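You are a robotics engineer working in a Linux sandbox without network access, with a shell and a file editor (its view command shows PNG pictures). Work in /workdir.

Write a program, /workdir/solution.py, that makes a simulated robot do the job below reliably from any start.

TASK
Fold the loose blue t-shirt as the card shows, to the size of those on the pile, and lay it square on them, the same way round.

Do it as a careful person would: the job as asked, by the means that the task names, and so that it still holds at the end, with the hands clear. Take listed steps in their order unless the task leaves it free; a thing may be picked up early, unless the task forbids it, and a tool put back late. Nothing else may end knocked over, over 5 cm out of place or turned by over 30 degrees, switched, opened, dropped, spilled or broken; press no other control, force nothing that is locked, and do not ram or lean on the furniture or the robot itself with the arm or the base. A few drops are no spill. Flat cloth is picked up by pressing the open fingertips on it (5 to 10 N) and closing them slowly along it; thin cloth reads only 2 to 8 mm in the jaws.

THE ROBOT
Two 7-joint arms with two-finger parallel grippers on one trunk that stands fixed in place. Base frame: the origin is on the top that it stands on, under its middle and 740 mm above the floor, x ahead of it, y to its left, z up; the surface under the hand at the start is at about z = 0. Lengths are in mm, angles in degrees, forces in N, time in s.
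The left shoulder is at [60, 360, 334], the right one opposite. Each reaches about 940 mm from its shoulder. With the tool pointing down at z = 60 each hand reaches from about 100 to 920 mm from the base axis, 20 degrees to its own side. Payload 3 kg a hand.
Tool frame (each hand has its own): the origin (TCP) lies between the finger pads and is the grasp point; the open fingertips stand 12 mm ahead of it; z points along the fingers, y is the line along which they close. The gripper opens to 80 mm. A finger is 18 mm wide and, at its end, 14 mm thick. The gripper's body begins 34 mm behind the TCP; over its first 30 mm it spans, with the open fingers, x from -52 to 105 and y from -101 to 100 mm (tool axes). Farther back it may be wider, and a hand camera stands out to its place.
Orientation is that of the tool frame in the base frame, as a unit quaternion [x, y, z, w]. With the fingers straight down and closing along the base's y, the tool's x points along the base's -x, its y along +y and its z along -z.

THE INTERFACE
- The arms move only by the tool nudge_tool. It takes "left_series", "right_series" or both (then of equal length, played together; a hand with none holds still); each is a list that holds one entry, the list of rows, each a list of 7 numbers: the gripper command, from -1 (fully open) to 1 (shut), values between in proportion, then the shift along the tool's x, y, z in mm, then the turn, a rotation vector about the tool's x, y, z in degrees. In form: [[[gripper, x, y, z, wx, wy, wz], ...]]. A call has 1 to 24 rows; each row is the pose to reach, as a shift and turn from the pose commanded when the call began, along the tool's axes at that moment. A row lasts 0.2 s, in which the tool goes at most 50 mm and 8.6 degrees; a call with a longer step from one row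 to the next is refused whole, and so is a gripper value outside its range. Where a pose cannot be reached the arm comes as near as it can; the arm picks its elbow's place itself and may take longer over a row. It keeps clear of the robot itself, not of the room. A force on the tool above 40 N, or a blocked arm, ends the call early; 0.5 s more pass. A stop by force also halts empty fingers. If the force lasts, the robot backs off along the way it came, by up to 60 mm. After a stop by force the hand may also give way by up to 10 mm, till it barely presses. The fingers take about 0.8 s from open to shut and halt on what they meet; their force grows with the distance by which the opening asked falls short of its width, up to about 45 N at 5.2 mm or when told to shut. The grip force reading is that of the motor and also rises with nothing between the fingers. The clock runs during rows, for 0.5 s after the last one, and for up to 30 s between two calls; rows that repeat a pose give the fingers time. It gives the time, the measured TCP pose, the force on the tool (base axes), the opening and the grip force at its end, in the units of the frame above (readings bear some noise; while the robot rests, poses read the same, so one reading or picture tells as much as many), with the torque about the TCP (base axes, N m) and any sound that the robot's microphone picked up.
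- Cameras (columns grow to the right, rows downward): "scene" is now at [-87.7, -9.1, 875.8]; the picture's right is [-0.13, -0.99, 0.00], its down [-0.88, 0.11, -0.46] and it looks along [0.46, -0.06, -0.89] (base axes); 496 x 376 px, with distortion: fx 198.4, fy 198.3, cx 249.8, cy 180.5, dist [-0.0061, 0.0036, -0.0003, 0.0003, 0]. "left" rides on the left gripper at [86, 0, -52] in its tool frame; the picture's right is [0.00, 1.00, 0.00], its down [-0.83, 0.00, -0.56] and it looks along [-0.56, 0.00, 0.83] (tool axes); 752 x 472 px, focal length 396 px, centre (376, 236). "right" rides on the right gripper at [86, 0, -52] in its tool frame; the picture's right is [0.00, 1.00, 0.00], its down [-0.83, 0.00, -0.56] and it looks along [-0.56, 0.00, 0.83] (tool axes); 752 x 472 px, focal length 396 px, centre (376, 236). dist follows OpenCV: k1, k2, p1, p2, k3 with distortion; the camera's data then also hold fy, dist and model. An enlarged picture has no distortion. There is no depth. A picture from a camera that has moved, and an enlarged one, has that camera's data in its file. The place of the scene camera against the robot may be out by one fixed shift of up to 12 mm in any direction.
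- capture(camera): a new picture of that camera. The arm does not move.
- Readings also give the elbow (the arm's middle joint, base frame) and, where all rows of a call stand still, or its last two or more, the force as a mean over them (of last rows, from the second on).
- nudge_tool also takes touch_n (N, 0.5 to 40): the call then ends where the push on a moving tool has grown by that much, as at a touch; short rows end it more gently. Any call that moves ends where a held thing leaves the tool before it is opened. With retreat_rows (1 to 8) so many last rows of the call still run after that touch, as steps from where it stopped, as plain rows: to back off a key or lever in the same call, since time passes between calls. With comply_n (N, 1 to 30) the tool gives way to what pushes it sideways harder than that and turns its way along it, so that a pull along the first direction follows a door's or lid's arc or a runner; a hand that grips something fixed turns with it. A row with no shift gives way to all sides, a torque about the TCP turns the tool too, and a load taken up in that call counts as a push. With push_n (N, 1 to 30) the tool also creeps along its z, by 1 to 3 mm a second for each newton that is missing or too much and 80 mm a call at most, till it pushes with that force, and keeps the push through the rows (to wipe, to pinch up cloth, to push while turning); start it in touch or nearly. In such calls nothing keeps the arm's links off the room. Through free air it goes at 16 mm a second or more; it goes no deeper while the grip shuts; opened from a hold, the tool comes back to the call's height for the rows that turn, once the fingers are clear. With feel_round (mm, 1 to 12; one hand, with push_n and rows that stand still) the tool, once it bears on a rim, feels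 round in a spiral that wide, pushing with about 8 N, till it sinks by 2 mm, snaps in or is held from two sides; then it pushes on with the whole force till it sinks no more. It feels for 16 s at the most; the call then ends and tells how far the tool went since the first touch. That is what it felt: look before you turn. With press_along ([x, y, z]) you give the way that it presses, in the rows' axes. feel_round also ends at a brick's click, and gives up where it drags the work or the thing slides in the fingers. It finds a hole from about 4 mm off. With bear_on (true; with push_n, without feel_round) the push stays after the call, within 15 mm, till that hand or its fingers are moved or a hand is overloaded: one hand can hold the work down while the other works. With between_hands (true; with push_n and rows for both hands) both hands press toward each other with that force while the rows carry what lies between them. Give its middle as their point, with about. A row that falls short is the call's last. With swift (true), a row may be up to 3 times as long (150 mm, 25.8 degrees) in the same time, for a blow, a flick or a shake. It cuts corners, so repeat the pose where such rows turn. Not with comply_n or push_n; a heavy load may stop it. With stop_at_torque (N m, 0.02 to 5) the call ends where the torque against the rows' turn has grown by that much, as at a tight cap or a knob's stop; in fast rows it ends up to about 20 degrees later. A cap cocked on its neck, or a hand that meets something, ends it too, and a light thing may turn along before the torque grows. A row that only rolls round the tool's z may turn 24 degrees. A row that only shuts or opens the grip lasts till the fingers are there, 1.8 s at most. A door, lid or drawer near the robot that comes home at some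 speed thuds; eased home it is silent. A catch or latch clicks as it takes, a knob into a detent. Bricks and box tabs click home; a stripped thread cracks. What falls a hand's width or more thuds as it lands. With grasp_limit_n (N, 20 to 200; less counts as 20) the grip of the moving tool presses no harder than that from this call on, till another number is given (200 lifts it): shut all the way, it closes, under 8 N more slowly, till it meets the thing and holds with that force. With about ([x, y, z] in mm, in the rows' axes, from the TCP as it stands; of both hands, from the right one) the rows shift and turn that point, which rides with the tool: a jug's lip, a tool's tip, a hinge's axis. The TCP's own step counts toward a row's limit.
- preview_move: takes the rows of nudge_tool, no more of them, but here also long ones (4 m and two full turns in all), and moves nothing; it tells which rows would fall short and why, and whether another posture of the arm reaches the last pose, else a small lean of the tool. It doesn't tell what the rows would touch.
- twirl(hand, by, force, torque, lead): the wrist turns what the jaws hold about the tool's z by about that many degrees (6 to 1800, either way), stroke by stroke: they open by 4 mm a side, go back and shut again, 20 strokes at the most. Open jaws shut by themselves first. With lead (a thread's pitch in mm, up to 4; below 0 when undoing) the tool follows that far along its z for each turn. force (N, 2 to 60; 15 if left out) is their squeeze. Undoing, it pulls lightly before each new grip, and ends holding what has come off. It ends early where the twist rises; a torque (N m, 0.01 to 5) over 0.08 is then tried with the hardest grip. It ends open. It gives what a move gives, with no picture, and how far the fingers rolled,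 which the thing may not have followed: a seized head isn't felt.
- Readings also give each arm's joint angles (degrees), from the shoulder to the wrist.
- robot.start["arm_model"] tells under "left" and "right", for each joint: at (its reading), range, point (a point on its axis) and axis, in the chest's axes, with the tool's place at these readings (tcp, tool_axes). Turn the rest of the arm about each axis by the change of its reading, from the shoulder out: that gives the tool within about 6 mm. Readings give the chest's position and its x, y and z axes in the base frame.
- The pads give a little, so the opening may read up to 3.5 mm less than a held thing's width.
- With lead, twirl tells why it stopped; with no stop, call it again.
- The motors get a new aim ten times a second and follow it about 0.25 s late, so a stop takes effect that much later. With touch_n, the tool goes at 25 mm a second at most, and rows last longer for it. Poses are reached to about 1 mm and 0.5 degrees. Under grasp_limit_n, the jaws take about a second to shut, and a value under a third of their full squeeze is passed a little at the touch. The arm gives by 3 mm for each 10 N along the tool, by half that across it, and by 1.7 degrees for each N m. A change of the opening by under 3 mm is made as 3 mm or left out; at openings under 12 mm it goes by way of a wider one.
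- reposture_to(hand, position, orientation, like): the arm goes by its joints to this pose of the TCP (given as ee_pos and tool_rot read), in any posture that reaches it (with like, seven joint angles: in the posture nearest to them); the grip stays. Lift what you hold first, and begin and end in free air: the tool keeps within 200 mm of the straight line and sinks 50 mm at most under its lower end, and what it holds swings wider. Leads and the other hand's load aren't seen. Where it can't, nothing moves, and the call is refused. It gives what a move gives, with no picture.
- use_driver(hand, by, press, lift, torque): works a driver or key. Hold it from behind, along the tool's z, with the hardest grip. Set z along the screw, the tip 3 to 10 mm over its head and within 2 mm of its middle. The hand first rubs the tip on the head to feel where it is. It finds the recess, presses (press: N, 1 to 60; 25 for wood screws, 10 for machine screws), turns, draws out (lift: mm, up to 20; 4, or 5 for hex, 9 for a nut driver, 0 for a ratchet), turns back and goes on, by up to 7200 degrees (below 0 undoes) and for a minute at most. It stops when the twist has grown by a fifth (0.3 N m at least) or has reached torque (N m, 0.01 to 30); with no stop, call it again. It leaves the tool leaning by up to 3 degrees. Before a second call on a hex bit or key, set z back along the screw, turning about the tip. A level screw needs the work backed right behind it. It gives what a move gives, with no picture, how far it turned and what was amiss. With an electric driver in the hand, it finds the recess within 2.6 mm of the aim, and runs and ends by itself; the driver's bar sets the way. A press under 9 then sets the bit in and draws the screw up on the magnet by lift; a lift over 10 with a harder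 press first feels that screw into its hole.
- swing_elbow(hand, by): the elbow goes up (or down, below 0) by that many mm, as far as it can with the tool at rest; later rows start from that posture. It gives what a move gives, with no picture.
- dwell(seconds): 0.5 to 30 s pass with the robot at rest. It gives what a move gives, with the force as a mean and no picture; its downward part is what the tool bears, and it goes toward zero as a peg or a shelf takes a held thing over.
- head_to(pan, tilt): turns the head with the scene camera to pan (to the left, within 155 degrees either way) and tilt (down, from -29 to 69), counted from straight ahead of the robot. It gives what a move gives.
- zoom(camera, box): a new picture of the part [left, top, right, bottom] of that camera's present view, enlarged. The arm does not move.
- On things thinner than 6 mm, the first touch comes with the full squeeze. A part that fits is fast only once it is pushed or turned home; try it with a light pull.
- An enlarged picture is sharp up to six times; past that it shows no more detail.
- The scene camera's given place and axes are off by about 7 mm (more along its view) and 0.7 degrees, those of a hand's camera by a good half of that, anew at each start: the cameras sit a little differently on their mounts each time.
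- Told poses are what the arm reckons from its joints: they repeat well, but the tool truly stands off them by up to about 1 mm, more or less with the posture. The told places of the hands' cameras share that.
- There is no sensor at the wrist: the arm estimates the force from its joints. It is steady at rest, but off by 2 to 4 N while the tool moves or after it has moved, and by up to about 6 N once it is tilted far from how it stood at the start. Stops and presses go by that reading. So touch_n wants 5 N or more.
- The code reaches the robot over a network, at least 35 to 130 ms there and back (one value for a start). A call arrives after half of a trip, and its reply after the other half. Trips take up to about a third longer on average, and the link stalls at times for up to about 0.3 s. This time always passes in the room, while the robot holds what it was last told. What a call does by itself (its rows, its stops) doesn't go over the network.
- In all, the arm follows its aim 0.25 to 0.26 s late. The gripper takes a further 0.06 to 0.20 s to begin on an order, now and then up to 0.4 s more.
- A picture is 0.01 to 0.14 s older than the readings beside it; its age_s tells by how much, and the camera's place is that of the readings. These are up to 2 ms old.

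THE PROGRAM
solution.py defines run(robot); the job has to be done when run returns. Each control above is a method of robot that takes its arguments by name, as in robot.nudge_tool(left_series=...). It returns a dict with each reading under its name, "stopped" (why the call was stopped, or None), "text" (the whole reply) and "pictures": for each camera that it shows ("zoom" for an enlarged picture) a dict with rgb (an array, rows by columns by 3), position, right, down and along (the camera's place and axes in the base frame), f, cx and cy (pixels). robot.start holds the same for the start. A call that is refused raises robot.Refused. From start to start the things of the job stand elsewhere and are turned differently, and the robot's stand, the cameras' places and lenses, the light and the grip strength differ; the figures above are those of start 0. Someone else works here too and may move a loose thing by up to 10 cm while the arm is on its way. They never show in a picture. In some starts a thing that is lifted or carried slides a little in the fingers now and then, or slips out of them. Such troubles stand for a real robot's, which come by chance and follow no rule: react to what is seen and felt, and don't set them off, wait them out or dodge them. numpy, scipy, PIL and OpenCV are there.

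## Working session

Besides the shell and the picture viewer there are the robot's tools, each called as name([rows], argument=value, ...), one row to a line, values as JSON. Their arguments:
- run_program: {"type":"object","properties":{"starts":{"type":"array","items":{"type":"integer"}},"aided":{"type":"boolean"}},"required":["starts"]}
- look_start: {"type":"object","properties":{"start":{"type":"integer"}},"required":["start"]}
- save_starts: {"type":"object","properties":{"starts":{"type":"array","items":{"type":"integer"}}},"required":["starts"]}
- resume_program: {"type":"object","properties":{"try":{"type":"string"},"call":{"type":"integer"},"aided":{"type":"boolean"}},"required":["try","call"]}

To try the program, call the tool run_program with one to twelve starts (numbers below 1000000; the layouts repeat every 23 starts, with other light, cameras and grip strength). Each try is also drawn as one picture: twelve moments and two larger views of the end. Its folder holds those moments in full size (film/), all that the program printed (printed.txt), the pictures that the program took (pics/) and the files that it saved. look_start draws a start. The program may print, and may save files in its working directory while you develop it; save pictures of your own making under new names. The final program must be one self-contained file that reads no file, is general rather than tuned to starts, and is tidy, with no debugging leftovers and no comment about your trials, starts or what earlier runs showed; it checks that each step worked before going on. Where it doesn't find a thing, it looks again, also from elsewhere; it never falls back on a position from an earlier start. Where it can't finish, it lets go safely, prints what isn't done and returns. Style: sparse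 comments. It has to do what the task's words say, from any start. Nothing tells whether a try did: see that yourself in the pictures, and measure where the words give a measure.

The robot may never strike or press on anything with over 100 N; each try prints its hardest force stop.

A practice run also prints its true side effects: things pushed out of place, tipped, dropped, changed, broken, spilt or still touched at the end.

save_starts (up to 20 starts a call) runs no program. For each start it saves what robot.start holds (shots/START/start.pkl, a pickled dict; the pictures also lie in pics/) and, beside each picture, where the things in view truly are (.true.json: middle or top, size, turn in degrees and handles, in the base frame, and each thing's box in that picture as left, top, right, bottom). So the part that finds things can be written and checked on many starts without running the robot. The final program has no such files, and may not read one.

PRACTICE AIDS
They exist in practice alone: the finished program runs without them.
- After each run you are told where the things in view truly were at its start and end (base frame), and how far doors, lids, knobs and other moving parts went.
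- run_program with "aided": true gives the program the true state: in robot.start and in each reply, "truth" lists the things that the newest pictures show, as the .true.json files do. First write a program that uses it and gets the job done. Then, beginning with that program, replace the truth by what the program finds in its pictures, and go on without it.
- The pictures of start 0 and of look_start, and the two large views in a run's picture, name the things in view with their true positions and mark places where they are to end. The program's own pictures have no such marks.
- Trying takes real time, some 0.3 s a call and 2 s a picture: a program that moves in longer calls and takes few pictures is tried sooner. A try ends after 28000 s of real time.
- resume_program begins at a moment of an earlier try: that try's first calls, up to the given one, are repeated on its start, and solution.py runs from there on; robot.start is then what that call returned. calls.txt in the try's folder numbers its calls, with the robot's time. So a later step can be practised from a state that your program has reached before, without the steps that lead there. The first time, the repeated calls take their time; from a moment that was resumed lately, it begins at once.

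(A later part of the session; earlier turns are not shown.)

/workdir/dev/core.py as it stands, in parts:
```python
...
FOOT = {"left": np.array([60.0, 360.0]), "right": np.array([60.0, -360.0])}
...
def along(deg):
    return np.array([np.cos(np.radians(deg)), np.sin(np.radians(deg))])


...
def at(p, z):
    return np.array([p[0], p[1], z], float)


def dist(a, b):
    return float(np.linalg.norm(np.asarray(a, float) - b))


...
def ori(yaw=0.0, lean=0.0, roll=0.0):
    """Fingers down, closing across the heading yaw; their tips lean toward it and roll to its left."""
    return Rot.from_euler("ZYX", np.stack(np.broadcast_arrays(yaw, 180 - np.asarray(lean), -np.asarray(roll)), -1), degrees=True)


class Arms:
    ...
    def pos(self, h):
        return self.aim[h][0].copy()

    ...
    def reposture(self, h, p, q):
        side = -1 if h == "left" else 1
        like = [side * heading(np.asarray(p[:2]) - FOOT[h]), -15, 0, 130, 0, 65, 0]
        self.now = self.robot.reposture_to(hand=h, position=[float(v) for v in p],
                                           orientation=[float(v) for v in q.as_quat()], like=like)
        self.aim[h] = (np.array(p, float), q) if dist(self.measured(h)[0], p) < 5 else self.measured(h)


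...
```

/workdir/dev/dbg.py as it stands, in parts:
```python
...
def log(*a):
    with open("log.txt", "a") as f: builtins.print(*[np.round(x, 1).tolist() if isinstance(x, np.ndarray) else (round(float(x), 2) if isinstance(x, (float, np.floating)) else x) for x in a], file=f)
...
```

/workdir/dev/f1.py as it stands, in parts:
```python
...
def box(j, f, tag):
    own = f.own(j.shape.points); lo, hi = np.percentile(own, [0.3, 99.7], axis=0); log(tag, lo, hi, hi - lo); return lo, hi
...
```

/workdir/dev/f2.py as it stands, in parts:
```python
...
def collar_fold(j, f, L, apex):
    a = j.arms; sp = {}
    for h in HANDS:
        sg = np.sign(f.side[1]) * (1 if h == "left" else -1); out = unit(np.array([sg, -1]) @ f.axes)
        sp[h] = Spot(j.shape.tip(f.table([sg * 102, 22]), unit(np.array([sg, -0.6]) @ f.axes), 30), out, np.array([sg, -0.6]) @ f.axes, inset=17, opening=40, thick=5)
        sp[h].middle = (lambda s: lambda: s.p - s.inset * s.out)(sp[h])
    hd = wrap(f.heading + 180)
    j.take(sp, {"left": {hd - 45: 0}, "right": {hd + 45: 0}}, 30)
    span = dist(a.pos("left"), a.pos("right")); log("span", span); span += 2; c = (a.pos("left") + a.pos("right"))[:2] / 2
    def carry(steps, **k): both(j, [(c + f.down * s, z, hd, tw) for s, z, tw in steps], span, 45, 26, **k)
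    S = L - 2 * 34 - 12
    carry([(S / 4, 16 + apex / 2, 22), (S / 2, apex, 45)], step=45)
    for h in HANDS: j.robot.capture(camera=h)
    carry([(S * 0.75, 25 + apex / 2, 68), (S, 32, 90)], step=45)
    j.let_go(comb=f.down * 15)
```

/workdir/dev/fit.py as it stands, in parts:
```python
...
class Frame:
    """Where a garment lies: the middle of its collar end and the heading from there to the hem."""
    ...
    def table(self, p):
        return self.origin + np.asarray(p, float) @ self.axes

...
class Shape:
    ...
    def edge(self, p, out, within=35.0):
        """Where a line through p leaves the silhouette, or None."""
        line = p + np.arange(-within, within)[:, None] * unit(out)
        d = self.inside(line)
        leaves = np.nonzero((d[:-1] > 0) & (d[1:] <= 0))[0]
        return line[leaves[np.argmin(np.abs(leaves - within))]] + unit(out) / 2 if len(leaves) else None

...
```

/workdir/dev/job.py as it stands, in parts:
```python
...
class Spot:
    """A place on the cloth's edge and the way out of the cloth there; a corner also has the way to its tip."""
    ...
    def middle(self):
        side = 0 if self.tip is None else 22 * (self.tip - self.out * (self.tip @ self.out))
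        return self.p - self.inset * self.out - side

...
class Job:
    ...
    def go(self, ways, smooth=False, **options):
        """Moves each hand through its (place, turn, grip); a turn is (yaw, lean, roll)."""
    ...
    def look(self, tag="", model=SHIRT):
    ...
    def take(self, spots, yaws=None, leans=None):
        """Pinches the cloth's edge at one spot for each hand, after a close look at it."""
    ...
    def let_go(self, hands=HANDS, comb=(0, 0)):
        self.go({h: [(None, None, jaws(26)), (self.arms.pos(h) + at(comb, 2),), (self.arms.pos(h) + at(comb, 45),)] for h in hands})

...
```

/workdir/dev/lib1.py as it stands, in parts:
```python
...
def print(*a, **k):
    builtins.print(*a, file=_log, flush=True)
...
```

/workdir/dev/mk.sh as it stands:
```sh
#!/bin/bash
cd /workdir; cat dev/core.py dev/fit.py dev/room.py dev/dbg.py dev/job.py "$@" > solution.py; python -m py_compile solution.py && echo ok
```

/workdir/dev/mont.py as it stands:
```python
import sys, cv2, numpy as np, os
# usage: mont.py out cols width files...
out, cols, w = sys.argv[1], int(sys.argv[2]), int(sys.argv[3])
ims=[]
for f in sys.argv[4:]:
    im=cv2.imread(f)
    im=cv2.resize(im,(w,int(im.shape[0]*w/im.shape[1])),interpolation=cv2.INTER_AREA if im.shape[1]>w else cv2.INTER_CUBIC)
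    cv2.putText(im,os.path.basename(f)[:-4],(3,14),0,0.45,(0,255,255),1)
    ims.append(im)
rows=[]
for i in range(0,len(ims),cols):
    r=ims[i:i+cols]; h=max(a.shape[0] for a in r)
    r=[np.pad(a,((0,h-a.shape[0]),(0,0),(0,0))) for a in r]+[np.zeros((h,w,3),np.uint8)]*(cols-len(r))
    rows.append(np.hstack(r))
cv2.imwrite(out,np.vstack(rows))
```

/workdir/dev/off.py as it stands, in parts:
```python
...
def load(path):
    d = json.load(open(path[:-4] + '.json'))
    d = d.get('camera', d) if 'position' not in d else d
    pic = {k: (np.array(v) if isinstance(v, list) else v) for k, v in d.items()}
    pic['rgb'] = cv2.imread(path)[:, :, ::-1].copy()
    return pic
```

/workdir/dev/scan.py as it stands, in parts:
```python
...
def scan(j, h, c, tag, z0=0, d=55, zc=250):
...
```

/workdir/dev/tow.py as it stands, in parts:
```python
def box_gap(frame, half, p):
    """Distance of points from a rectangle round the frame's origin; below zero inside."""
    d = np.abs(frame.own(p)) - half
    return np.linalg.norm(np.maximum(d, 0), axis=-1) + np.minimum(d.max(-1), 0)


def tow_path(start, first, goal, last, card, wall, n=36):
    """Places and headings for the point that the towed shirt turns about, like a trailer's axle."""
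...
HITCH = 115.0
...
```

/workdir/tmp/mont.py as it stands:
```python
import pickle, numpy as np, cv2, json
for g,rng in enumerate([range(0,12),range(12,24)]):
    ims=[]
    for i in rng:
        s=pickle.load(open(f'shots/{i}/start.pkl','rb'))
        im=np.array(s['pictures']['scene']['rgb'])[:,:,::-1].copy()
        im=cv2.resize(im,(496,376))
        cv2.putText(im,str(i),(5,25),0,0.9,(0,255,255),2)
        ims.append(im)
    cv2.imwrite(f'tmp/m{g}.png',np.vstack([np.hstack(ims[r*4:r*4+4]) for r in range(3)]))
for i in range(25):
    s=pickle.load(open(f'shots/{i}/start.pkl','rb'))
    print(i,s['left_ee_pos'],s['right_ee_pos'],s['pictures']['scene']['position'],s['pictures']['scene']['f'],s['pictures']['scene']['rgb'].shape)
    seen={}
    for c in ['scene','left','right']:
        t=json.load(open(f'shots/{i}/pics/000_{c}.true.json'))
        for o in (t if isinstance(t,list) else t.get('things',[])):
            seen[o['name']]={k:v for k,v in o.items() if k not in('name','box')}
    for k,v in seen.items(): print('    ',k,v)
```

View /workdir/tmp/m.png

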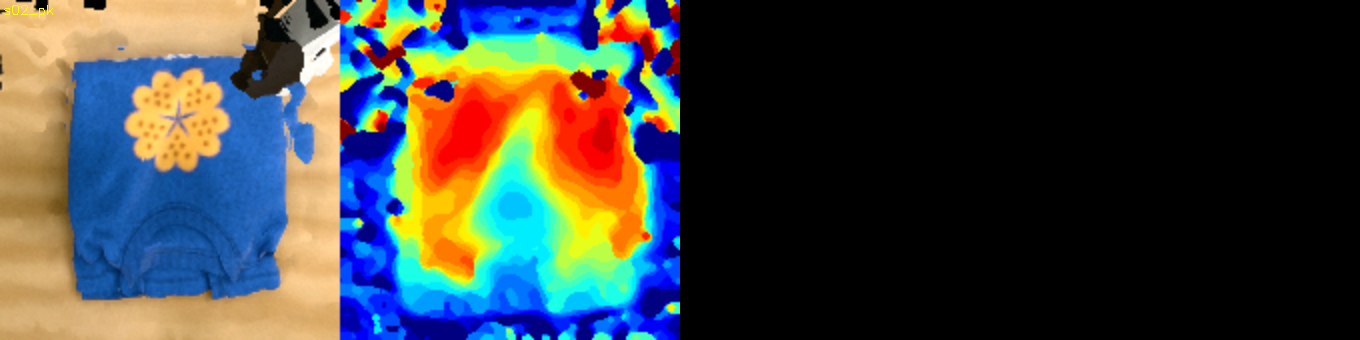

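```bash
cd /workdir
sed -i 's/    S = L - 2 \* 34 - 12/    S = L - 50/; s/span += 2; c = (a.pos("left") + a.pos("right"))\[:2\] \/ 2\n    def carry(steps, \*\*k): both(j, \[(c + f.down/X/' dev/f2.py && cat > dev/e26.py <<'EOF'
def pile_truth(j, tag):
    r = j.robot.capture(camera="right")
    log(tag, [(t["middle"], t.get("turn", t.get("yaw_deg"))) if 0 else {k: v for k, v in t.items() if k not in ("box", "name", "size")} for t in r["truth"] if t["name"].startswith("folded")], r["right_wrist_force"])
def tow(j, f, pile, top, card, H0=50, H1=62, lean0=-12, roll=30):
    a = j.arms; lo, hi = box(j, f, "package")
    s = Spot(j.shape.edge(f.table([(lo[0] + hi[0]) / 2, hi[1]]), f.down), f.down, inset=12, opening=44, thick=5)
    j.go({"left": ([480, 400, 500], (0, 0, 0))})
    a.reposture("right", at(s.middle(), 260), ori(f.heading + 90, lean0))
    j.take({"right": s}, {"right": {f.heading + 90: 0}}, lean0)
    p = a.pos("right")[:2]
    axle, turns = tow_path(p - 140 * f.down, f.heading, pile.table([0, 60]), pile.heading - 180, card, j.room.wall)
    hand = axle + HITCH * along(turns).T
    z = np.interp(box_gap(pile, [107, 122], hand), [80, 200], [top + H1, H0])
    way = []
    for q, t, h in zip(hand, turns, z):
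        r = dist(q, FOOT["right"]); way.append((at(q, h), (t + 90, min(lean0, np.interp(r, [215, 330], [-30, -12])), roll)))
    way[0] = (at(p - 8 * f.down, 45), way[0][1])
    way += [(at(pile.table([0, -85]), top + 50), way[-1][1]), (at(pile.table([0, -112]), top + 34), way[-1][1])]
    for part in (way[:14], way[14:28], way[28:33], way[33:37], way[37:38], way[38:]):
        j.go({"right": part}, step=35); pile_truth(j, a.pos("right"))
    j.let_go(["right"], comb=-pile.down * 10); pile_truth(j, "free")
def run(robot):
    j = Job(robot); a = j.arms; j.turns["left"] = (0, -27, 0); j.look("a", None)
    f = Frame((675.3, -18.5), 178.73)
    collar_fold(j, f, 478, 170); j.look("pk", None)
    pile = Frame((181, -579), 19)
    tow(j, Frame((200, -10), -1), pile, 62, Frame((490, -654), -4))
    j.go({"right": (at(a.pos("right"), 300),)})
    scan(j, "right", pile.origin + [20, 0], "pile", 62, zc=330); pile_truth(j, "end")
EOF
dev/mk.sh dev/tow.py dev/f1.py dev/f2.py dev/scan.py dev/e26.py
```

```text
ok
```

resume_program(try="022_start1", call=88, aided=true)

```text
start 1: the program crashed; ended at 253 s after 25 calls; force stops 0; side effects: crew shirt is still touched; picture: runs/034_start1/film.png
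truly, at the start (base frame, mm): blue t-shirt middle [180.0, -105.0, 26.0], its own corners (two of the hem, then the upper outer ends) [[121.0, -112.0, 6.0], [159.0, -74.0, 2.0], [181.0, -140.0, 1.0], [219.0, 36.0, 7.0]], the middle of its top edge [229.0, -79.0, 2.0], 20% lying open; folding card middle [557.0, -654.0, 133.0], turned -104.0 degrees; folded blue t-shirt middle [181.0, -579.0, 52.0], turned -71.0 degrees
truly, at the end (base frame, mm): blue t-shirt middle [352.0, -216.0, 24.0], its own corners (two of the hem, then the upper outer ends) [[325.0, -92.0, 10.0], [407.0, -112.0, 13.0], [391.0, -235.0, 20.0], [298.0, -231.0, 13.0]], the middle of its top edge [358.0, -104.0, 7.0], 25% lying open; folded blue t-shirt middle [192.0, -576.0, 31.0], turned -70.0 degrees; folded blue t-shirt middle [181.0, -579.0, 52.0], turned -71.0 degrees; folded blue t-shirt middle [185.0, -570.0, 10.0], turned -73.0 degrees; folding card middle [557.0, -654.0, 133.0], turned -104.0 degrees
Traceback (most recent call last):
  File "solution.py", line 678, in run
    tow(j, Frame((200, -10), -1), pile, 62, Frame((490, -654), -4))
    ~~~^^^^^^^^^^^^^^^^^^^^^^^^^^^^^^^^^^^^^^^^^^^^^^^^^^^^^^^^^^^^
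  File "solution.py", line 671, in tow
    j.go({"right": part}, step=35); pile_truth(j, a.pos("right"))
                                    ~~~~~~~~~~^^^^^^^^^^^^^^^^^^^
  File "solution.py", line 654, in pile_truth
    log(tag, [(t["middle"], t.get("turn", t.get("yaw_deg"))) if 0 else {k: v for k, v in t.items() if k not in ("box", "name", "size")} for t in r["truth"] if t["name"].startswith("folded")], r["right_wrist_force"])
                                                                                                                                                                                                ~^^^^^^^^^^^^^^^^^^^^^
KeyError: 'right_wrist_force'
```

```bash
cd /workdir && d=$(ls -d runs/* | tail -1); cat $d/log.txt; tail -14 $d/trace.txt | cut -c1-150; python dev/mont.py tmp/m.png 3 520 $d/v02*.png $(ls $d/pics/*right.png | tail -11 | head -8) 
```

```text
   truth [[207, -58, 17], [220, 40, 19], [591, -38, 16], [572, 0, 28], [683, -16, 2]] open 0.54 top 29.0
  take left [655.8, 69.7] [-46.3, 30.0, 0.0] 15.43
  take right [644.9, -108.1] [43.7, 30.0, 0.0] 15.32
  fine left [-2.0, 12.0] [0.1, 11.4]
  fine right [4.0, 6.0] [4.1, 6.9]
  pinch 214.7 {'left': ([653.7, 80.8, 18.1], 4.6, 1.1), 'right': ([647.0, -99.0, 19.4], 3.4, 1.8)}
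span 182.41
   truth [[183, -41, 9], [196, 41, 14], [320, 39, 9], [324, -73, 9], [188, -7, 8]] open 0.27 top 43.0
package [-116.3, -34.7] [109.0, 197.5] [225.3, 232.2]
  take right [376.9, -16.7] [89.0, -12.0, 0.0] 56.0
  fine right [14.0, 12.0] [10.5, 12.1]
  pinch 247.3 {'right': ([387.9, -3.9, 19.2], 6.5, 4.4)}
201.8 w2 n5 {} l [431.0, 69.5, 621.0] e[-1.0, -0.5, 1.0] q[12, 10, 22, 62, 15, 131, 42] w80.2 g0.0 F[0.1, -1.2, 1.8] | r [380.2, -399.9, 419.9] e[0.2,
206.3 w5 n13 {} l [654.0, 69.3, 100.8] e[-1.8, -0.4, 0.8] q[5, 36, 22, 120, 14, 0, -40] w39.9 g0.2 F[-1.2, 0.5, 1.3] | r [643.7, -106.7, 99.6] e[-1.2,
207.7 w8 n2 {} l [654.3, 81.3, 41.2] e[-1.6, 0.2, 0.9] q[4, 44, 23, 117, 12, -6, -42] w39.9 g0.1 F[1.3, 0.0, -0.1] | r [647.1, -99.8, 39.8] e[-1.9, 1.
214.7 w30 n6 {} l [653.7, 80.8, 18.1] e[-2.2, -0.3, -0.2] q[3, 48, 23, 116, 12, -8, -43] w4.6 g7.5 F[-0.5, -0.4, 1.1] | r [647.0, -99.0, 19.4] e[-2.0,
217.5 w43 n7 {} l [439.5, 86.1, 170.7] e[-1.1, -0.7, 0.7] q[-59, 22, 88, 152, 4, 16, -69] w4.2 g7.0 F[-1.2, 1.3, 0.0] | r [435.4, -97.1, 170.3] e[-1.1
219.6 w53 n6 {} l [224.8, 91.9, 33.3] e[-1.8, 0.3, 1.3] q[-21, 31, 54, 168, -11, 0, -95] w4.2 g7.0 F[-2.7, -0.9, 2.6] | r [220.5, -94.2, 31.9] e[-2.0,
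221.7 w60 n3 {} l [210.3, 92.4, 78.3] e[-1.3, 0.5, 1.3] q[-43, 28, 77, 172, -13, 7, -90] w26.2 g0.0 F[0.1, 0.8, 0.0] | r [205.8, -94.2, 76.5] e[-1.7, 
227.2 w63 n19 {} l [432.1, 69.5, 620.9] e[0.1, -0.5, 0.9] q[-108, -15, 125, 60, 27, 135, 31] w80.2 g0.1 F[0.9, -0.1, -0.2] | r [380.6, -400.5, 420.2] 
235.9 w68 n8 {} l [480.1, 399.1, 500.1] e[0.1, -0.9, 0.1] q[5, -25, -8, 119, -3, 86, -2] w80.2 g0.0 F[-0.6, -0.5, -1.2]
242.9 w72 n4 {} r [376.8, -16.9, 100.4] e[-0.1, -0.2, 0.4] q[76, 16, -26, 137, 0, 37, -38] w44.1 g0.0 F[2.0, 0.5, -1.8]
244.1 w74 n2 {} r [387.4, -4.7, 38.8] e[-0.0, -0.0, -0.2] q[72, 28, -21, 132, 5, 31, -41] w44.1 g0.1 F[2.4, -1.9, -1.4]
247.3 w86 n6 {} r [387.9, -3.9, 19.2] e[0.5, 0.8, 2.2] q[72, 31, -20, 132, 8, 29, -43] w6.5 g19.6 F[2.0, -1.8, 4.4]
252.4 w108 n22 {} r [349.1, -287.6, 66.5] e[-0.1, 0.7, 0.2] q[31, 6, -27, 161, 60, 42, -41] w6.1 g18.4 F[1.7, -0.7, -1.0]
```

View /workdir/tmp/m.png

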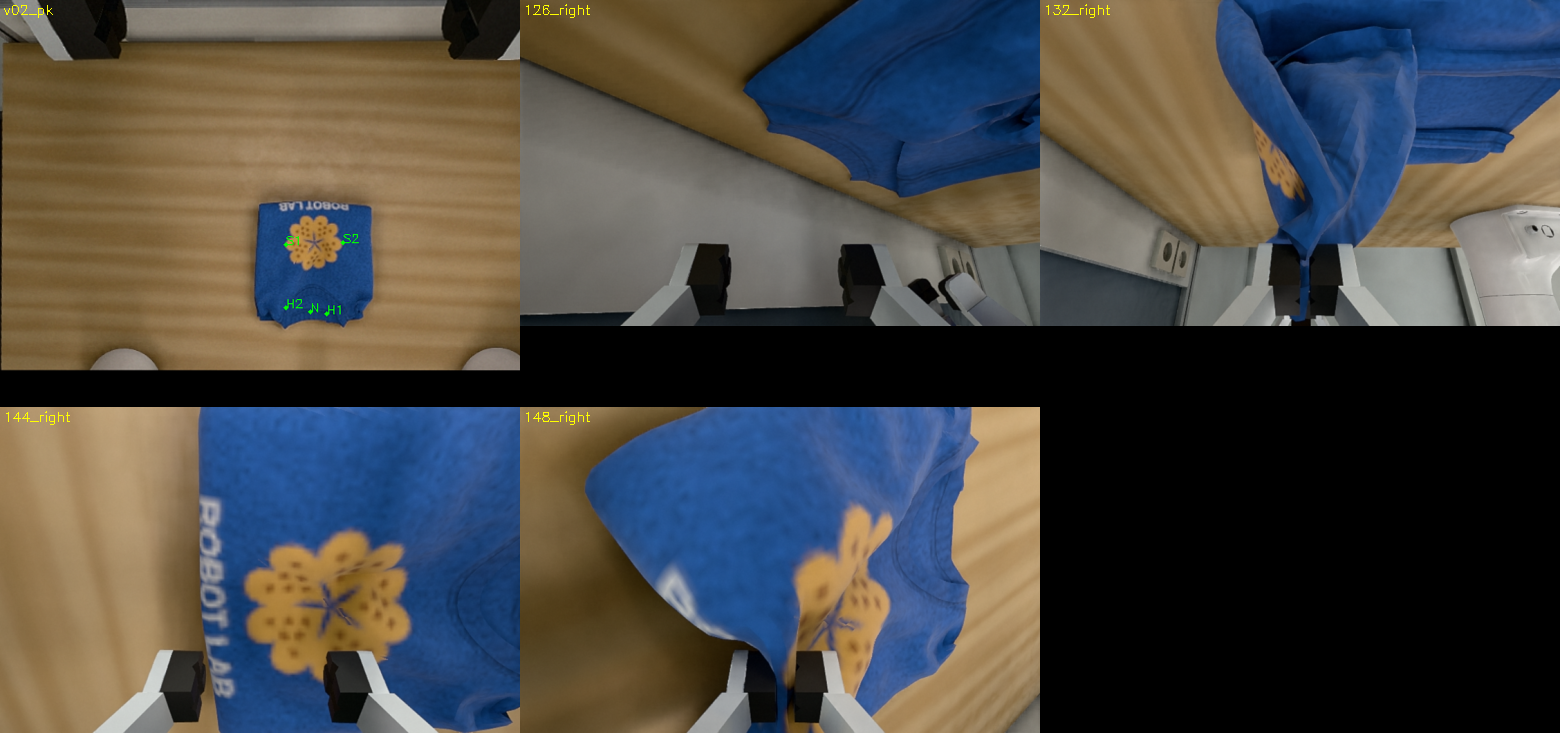

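```bash
cd /workdir && tail -14 runs/034_start1/calls.txt | cut -c1-100; sed -i 's/, r\["right_wrist_force"\])/, j.arms.now["right_wrist_force"])/; s/^    collar_fold(j, f, 478, 170); j.look("pk", None)//' dev/e26.py; sed -i 's/log(tag, \[(t\["middle"\].* for t in r\["truth"\] if t\["name"\].startswith("folded")\]/log(tag, [list(t.values())[1:4:2] for t in r["truth"] if t["name"].startswith("folded") and max(v[2] for v in [t["middle"]]) > 45]/' dev/e26.py; dev/mk.sh dev/tow.py dev/f1.py dev/f2.py dev/scan.py dev/e26.py; python - <<'EOF'
import json,glob
f=glob.glob('/workdir/shots/1/pics/*scene*.true.json')[0]; print(json.load(open(f)))
EOF
```

```text
100 219.6 s nudge_tool
101 221.7 s nudge_tool
102 227.2 s nudge_tool
103 231.6 s reposture_to
104 232.7 s dwell
105 232.8 s capture
106 235.9 s nudge_tool
107 240.8 s reposture_to
108 242.9 s nudge_tool
109 243.0 s capture
110 244.1 s nudge_tool
111 247.3 s nudge_tool
112 252.4 s nudge_tool
113 252.5 s capture
ok
{'time_s': 0.0, 'things': [{'name': 'blue t-shirt', 'centre': [180.0, -105.0, 26.0], 'corners': [[151.0, -235.0, 30.0], [300.0, -103.0, 3.0], [208.0, 42.0, 8.0], [52.0, -103.0, 5.0]], 'top_z': 80.0, 'own_corners': [[121.0, -112.0, 6.0], [159.0, -74.0, 2.0], [181.0, -140.0, 1.0], [219.0, 36.0, 7.0]], 'lies_open': 0.2, 'neck': [229.0, -79.0, 2.0], 'box': [207, 186, 273, 238]}, {'name': 'folding card', 'centre': [557.0, -654.0, 133.0], 'size': [420.0, 193.0, 265.0], 'yaw': -104.0, 'tilt': 0, 'foot_top_z': [0.0, 265.0], 'box': [271, 63, 363, 130]}, {'name': 'folded blue t-shirt', 'centre': [181.0, -579.0, 52.0], 'size': [215.0, 244.0, 21.0], 'yaw': -71.0, 'tilt': 0, 'foot_top_z': [41.0, 62.0], 'box': [312, 143, 357, 160]}]}
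```

```bash
cd /workdir && python - <<'EOF'
s=open('dev/e26.py').read().split('\n')
s[2]='    log(tag, [(t["centre"], t["yaw"]) for t in r["truth"] if t["name"].startswith("folded") and t["centre"][2] > 45], j.arms.now["right_wrist_force"])'
open('dev/e26.py','w').write('\n'.join(s))
EOF
dev/mk.sh dev/tow.py dev/f1.py dev/f2.py dev/scan.py dev/e26.py
```

```text
ok
```

resume_program(try="034_start1", call=104, aided=true)

```text
start 1: the program ran to its end; ended at 275 s after 33 calls; force stops 0; side effects: none; picture: runs/035_start1/film.png
truly, at the start (base frame, mm): blue t-shirt middle [180.0, -105.0, 26.0], its own corners (two of the hem, then the upper outer ends) [[121.0, -112.0, 6.0], [159.0, -74.0, 2.0], [181.0, -140.0, 1.0], [219.0, 36.0, 7.0]], the middle of its top edge [229.0, -79.0, 2.0], 20% lying open; folding card middle [557.0, -654.0, 133.0], turned -104.0 degrees; folded blue t-shirt middle [181.0, -579.0, 52.0], turned -71.0 degrees
truly, at the end (base frame, mm): blue t-shirt middle [155.0, -584.0, 80.0], its own corners (two of the hem, then the upper outer ends) [[259.0, -509.0, 72.0], [265.0, -568.0, 76.0], [150.0, -624.0, 71.0], [131.0, -543.0, 82.0]], the middle of its top edge [245.0, -533.0, 76.0], 24% lying open; folded blue t-shirt middle [179.0, -581.0, 52.0], turned -72.0 degrees; folded blue t-shirt middle [192.0, -576.0, 31.0], turned -70.0 degrees; folded blue t-shirt middle [185.0, -570.0, 10.0], turned -73.0 degrees
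```

```bash
cd /workdir && d=$(ls -d runs/* | tail -1); cat $d/log.txt; tail -12 $d/trace.txt | cut -c1-150; python dev/mont.py tmp/m.png 3 500 $(ls $d/pics/*right.png | tail -12 | head -8) $d/s0*png
```

```text
   truth [[183, -41, 9], [196, 41, 14], [320, 39, 9], [324, -73, 9], [188, -7, 8]] open 0.27 top 43.0
package [-115.6, -34.8] [109.5, 197.4] [225.1, 232.2]
  take right [376.8, -16.1] [89.0, -12.0, 0.0] 56.0
  fine right [14.0, 12.0] [10.5, 12.1]
  pinch 248.8 {'right': ([387.9, -3.1, 18.9], 6.8, 5.5)}
[349.4, -287.9, 66.0] [([181.0, -579.0, 52.0], -71.0)] [0.6, -2.8, 1.1]
[271.2, -528.5, 124.0] [([181.0, -579.0, 52.0], -71.0)] [0.1, 0.6, -0.2]
[254.4, -616.8, 124.0] [([181.0, -579.0, 52.0], -71.0)] [1.3, -1.5, -0.6]
[128.8, -596.9, 124.0] [([179.0, -581.0, 52.0], -72.0)] [2.6, -2.2, -1.9]
[100.6, -606.7, 112.0] [([179.0, -581.0, 52.0], -72.0)] [3.3, -0.2, -0.8]
[75.1, -615.5, 96.0] [([179.0, -581.0, 52.0], -72.0)] [0.6, 0.3, 0.1]
free [([179.0, -581.0, 52.0], -72.0)] [1.4, 0.1, -1.2]
scan pile [2.0, 20.0, 26.0, 32.0, 40.0, 50.0, 54.0] truth top 116.0
end [([179.0, -581.0, 52.0], -72.0)] [2.4, -0.4, -0.8]
253.9 w125 n22 {} r [349.3, -288.2, 65.9] e[-0.1, -0.3, -0.1] q[31, 6, -26, 161, 60, 42, -41] w6.5 g17.2 F[0.6, -2.8, 1.1]
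257.4 w144 n14 {} r [270.7, -528.9, 124.5] e[-0.5, -0.4, 0.5] q[4, -4, -51, 157, 12, 60, -38] w6.5 g16.7 F[0.1, 0.6, -0.2]
259.1 w154 n5 {} r [253.9, -616.7, 123.7] e[-0.5, 0.1, -0.3] q[-2, 5, -56, 149, 18, 60, -56] w6.5 g16.8 F[1.3, -1.5, -0.6]
261.8 w170 n10 {} r [129.2, -596.6, 124.5] e[0.4, 0.3, 0.5] q[-26, -16, -66, 164, 9, 54, -17] w6.5 g17.0 F[2.6, -2.2, -1.9]
263.0 w177 n1 {} r [101.2, -606.2, 111.8] e[0.6, 0.5, -0.2] q[-22, -10, -73, 162, 12, 55, -24] w6.5 g16.8 F[3.3, -0.2, -0.8]
263.9 w184 n1 {} r [75.3, -615.3, 96.5] e[0.2, 0.2, 0.5] q[-20, 8, -74, 158, 29, 59, -43] w6.5 g16.7 F[0.6, 0.3, 0.1]
265.6 w196 n3 {} r [65.7, -619.0, 141.1] e[0.1, -0.3, 0.1] q[-32, -17, -71, 159, 1, 62, -19] w26.2 g0.0 F[1.4, 0.1, -1.2]
267.1 w199 n4 {} r [65.4, -618.7, 299.7] e[-0.2, 0.0, -0.3] q[-49, -41, -48, 150, -4, 90, -3] w26.2 g0.1 F[-0.7, -0.5, -1.7]
270.1 w202 n12 {} r [243.5, -523.6, 362.0] e[0.5, 0.4, 0.0] q[-15, -38, -11, 147, -19, 102, -20] w80.2 g0.1 F[2.0, -1.7, 0.2]
271.5 w204 n3 {} r [298.6, -579.1, 361.8] e[0.6, -0.1, -0.2] q[-15, -23, -15, 136, -21, 98, -24] w80.2 g0.1 F[1.3, -1.5, -1.2]
272.8 w207 n3 {} r [243.0, -634.0, 361.9] e[0.0, 0.0, -0.1] q[-19, -26, -20, 138, -28, 96, -31] w80.2 g0.1 F[3.0, -0.8, -0.8]
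274.1 w209 n3 {} r [187.4, -578.7, 362.6] e[-0.6, 0.3, 0.6] q[-21, -42, -17, 150, -28, 101, -29] w80.2 g0.1 F[2.4, -0.4, -0.8]
```

View /workdir/tmp/m.png

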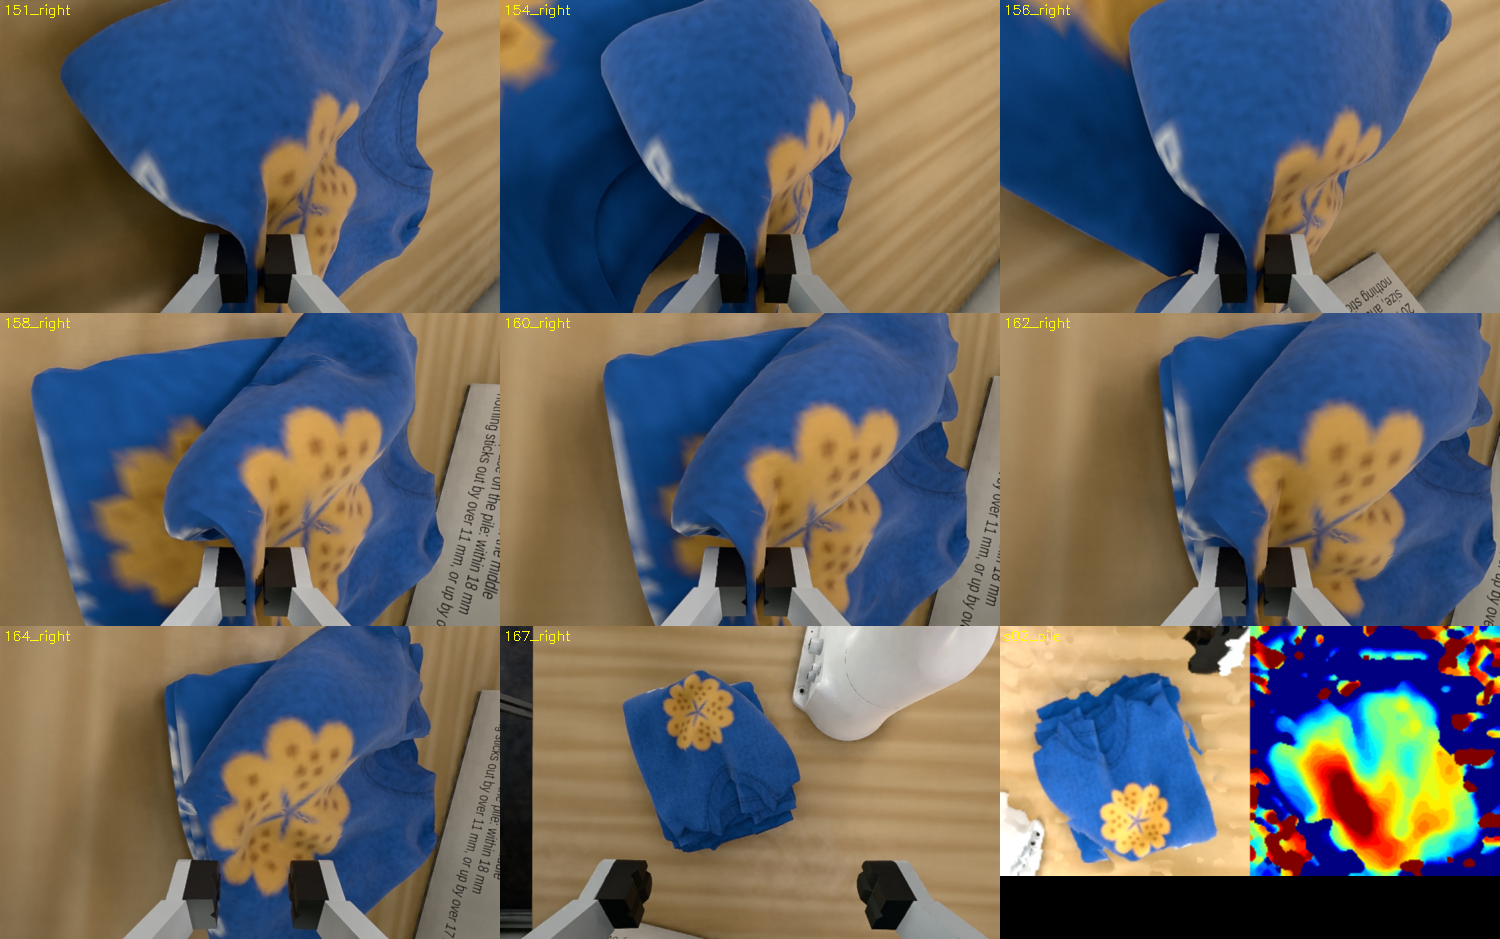

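```bash
cd /workdir && sed -i 's/inset=12, opening=44, thick=5)/inset=7, opening=36, thick=8)/; s/H0=50, H1=62, lean0=-12, roll=30/H0=55, H1=78, lean0=-12, roll=25/' dev/e26.py && dev/mk.sh dev/tow.py dev/f1.py dev/f2.py dev/scan.py dev/e26.py
```

```text
ok
```

resume_program(try="034_start1", call=104, aided=true)

```text
start 1: the program ran to its end; ended at 279 s after 33 calls; force stops 0; side effects: none; picture: runs/036_start1/film.png
truly, at the start (base frame, mm): blue t-shirt middle [180.0, -105.0, 26.0], its own corners (two of the hem, then the upper outer ends) [[121.0, -112.0, 6.0], [159.0, -74.0, 2.0], [181.0, -140.0, 1.0], [219.0, 36.0, 7.0]], the middle of its top edge [229.0, -79.0, 2.0], 20% lying open; folding card middle [557.0, -654.0, 133.0], turned -104.0 degrees; folded blue t-shirt middle [181.0, -579.0, 52.0], turned -71.0 degrees
truly, at the end (base frame, mm): blue t-shirt middle [171.0, -574.0, 79.0], its own corners (two of the hem, then the upper outer ends) [[287.0, -509.0, 74.0], [279.0, -560.0, 75.0], [163.0, -616.0, 72.0], [149.0, -529.0, 77.0]], the middle of its top edge [263.0, -546.0, 87.0], 26% lying open; folded blue t-shirt middle [178.0, -581.0, 52.0], turned -73.0 degrees; folded blue t-shirt middle [192.0, -576.0, 31.0], turned -70.0 degrees; folded blue t-shirt middle [185.0, -570.0, 10.0], turned -73.0 degrees
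```

```bash
cd /workdir && d=$(ls -d runs/* | tail -1); cat $d/log.txt; python dev/mont.py tmp/m.png 3 440 $(ls $d/pics/*right.png | tail -12 | head -8) $d/s0*png
```

```text
   truth [[183, -41, 9], [196, 41, 14], [320, 39, 9], [324, -73, 9], [188, -7, 8]] open 0.27 top 43.0
package [-115.6, -34.9] [109.5, 197.4] [225.1, 232.3]
  take right [381.8, -16.2] [89.0, -12.0, 0.0] 56.0
  fine right [14.0, 14.0] [10.5, 14.1]
  pinch 252.7 {'right': ([392.6, -1.7, 20.6], 6.8, -0.3)}
[350.7, -287.1, 72.5] [([181.0, -579.0, 52.0], -71.0)] [2.6, -1.7, -1.6]
[271.0, -527.9, 140.0] [([181.0, -579.0, 52.0], -71.0)] [0.6, -0.8, 0.7]
[254.6, -616.6, 140.0] [([181.0, -579.0, 52.0], -71.0)] [3.6, -0.6, -0.6]
[128.8, -596.9, 140.0] [([178.0, -581.0, 52.0], -73.0)] [0.2, -1.6, -2.4]
[100.6, -606.7, 112.0] [([178.0, -581.0, 52.0], -73.0)] [1.4, -0.8, -0.4]
[75.1, -615.5, 96.0] [([178.0, -581.0, 52.0], -73.0)] [1.6, -0.6, 0.0]
free [([178.0, -581.0, 52.0], -73.0)] [1.2, 0.0, 0.6]
scan pile [10.0, 20.0, 26.0, 34.0, 40.0, 46.0, 50.0] truth top 111.0
end [([178.0, -581.0, 52.0], -73.0)] [3.1, -1.0, -0.9]
```

View /workdir/tmp/m.png

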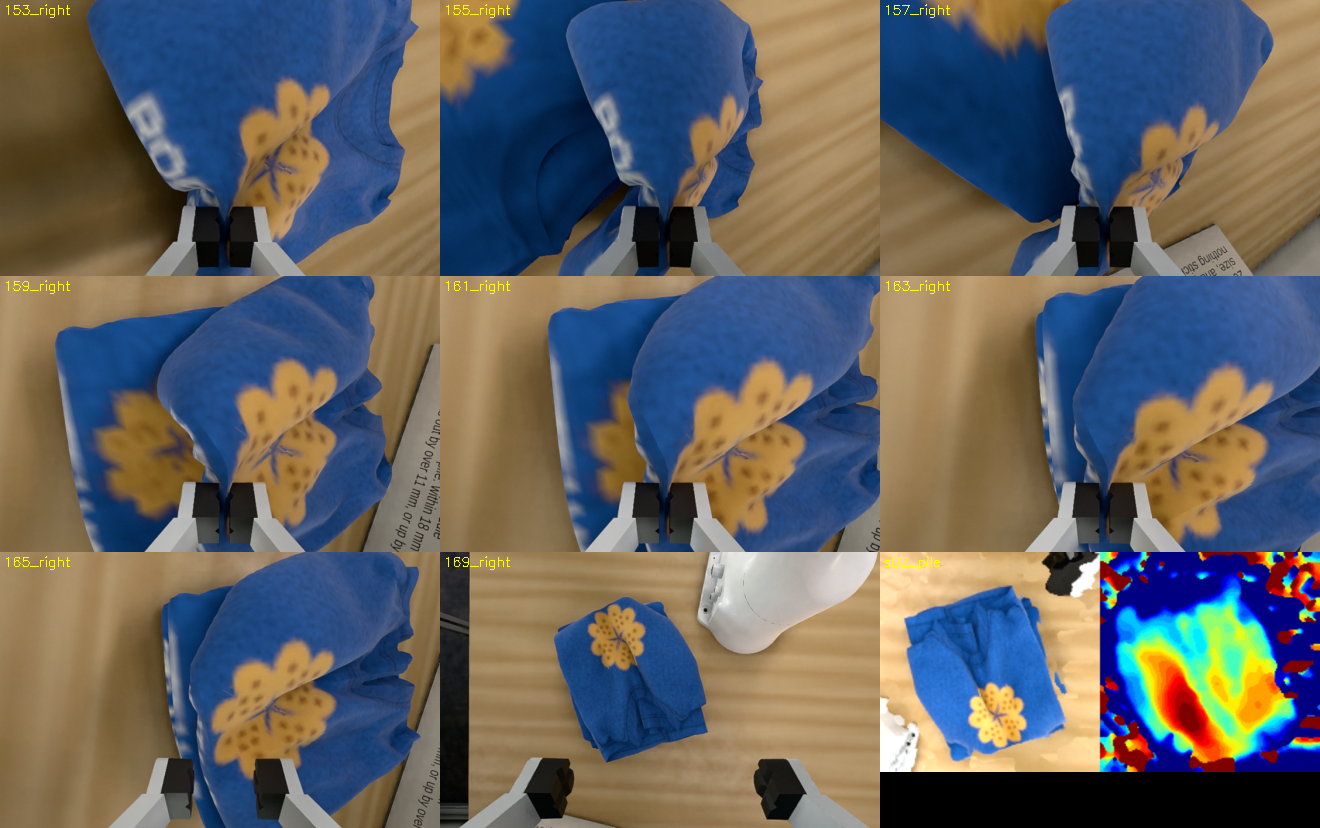

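```bash
cd /workdir; sed -i 's/H0=55, H1=78, lean0=-12, roll=25/H0=60, H1=85, lean0=-12, roll=-12/; s/inset=7, opening=36, thick=8)/inset=12, opening=44, thick=5)/' dev/e26.py && dev/mk.sh dev/tow.py dev/f1.py dev/f2.py dev/scan.py dev/e26.py
```

```text
ok
```

resume_program(try="034_start1", call=104, aided=true)

```text
start 1: the program ran to its end; ended at 276 s after 33 calls; force stops 0; side effects: none; picture: runs/037_start1/film.png
truly, at the start (base frame, mm): blue t-shirt middle [180.0, -105.0, 26.0], its own corners (two of the hem, then the upper outer ends) [[121.0, -112.0, 6.0], [159.0, -74.0, 2.0], [181.0, -140.0, 1.0], [219.0, 36.0, 7.0]], the middle of its top edge [229.0, -79.0, 2.0], 20% lying open; folding card middle [557.0, -654.0, 133.0], turned -104.0 degrees; folded blue t-shirt middle [181.0, -579.0, 52.0], turned -71.0 degrees
truly, at the end (base frame, mm): blue t-shirt middle [148.0, -589.0, 80.0], its own corners (two of the hem, then the upper outer ends) [[254.0, -534.0, 81.0], [257.0, -569.0, 72.0], [142.0, -624.0, 71.0], [124.0, -558.0, 84.0]], the middle of its top edge [247.0, -567.0, 81.0], 23% lying open; folded blue t-shirt middle [179.0, -581.0, 52.0], turned -73.0 degrees; folded blue t-shirt middle [192.0, -576.0, 31.0], turned -70.0 degrees; folded blue t-shirt middle [185.0, -570.0, 10.0], turned -73.0 degrees
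```

```bash
cd /workdir && d=$(ls -d runs/* | tail -1); cat $d/log.txt; python dev/mont.py tmp/m.png 3 440 $(ls $d/pics/*right.png | tail -12 | head -8) $d/s0*png
```

```text
   truth [[183, -41, 9], [196, 41, 14], [320, 39, 9], [324, -73, 9], [188, -7, 8]] open 0.27 top 43.0
package [-115.6, -34.9] [109.5, 197.4] [225.1, 232.3]
  take right [376.8, -16.1] [89.0, -12.0, 0.0] 56.0
  fine right [14.0, 14.0] [10.5, 14.1]
  pinch 248.9 {'right': ([387.3, -1.3, 18.6], 6.5, 5.0)}
[350.2, -286.6, 77.7] [([181.0, -579.0, 52.0], -71.0)] [1.7, -1.7, -0.9]
[271.1, -527.9, 147.0] [([181.0, -579.0, 52.0], -71.0)] [2.4, -0.5, -1.6]
[254.6, -616.6, 147.0] [([181.0, -579.0, 52.0], -71.0)] [1.7, -2.4, -1.7]
[128.8, -596.9, 147.0] [([179.0, -581.0, 52.0], -73.0)] [2.3, -2.4, -1.8]
[100.6, -606.7, 112.0] [([179.0, -581.0, 52.0], -73.0)] [2.7, -1.6, 0.1]
[75.1, -615.5, 96.0] [([179.0, -581.0, 52.0], -73.0)] [1.7, 0.1, -0.6]
free [([179.0, -581.0, 52.0], -73.0)] [0.4, 0.1, -0.7]
scan pile [-6.0, 22.0, 28.0, 32.0, 42.0, 50.0, 52.0] truth top 114.0
end [([179.0, -581.0, 52.0], -73.0)] [2.3, 0.9, 0.4]
```

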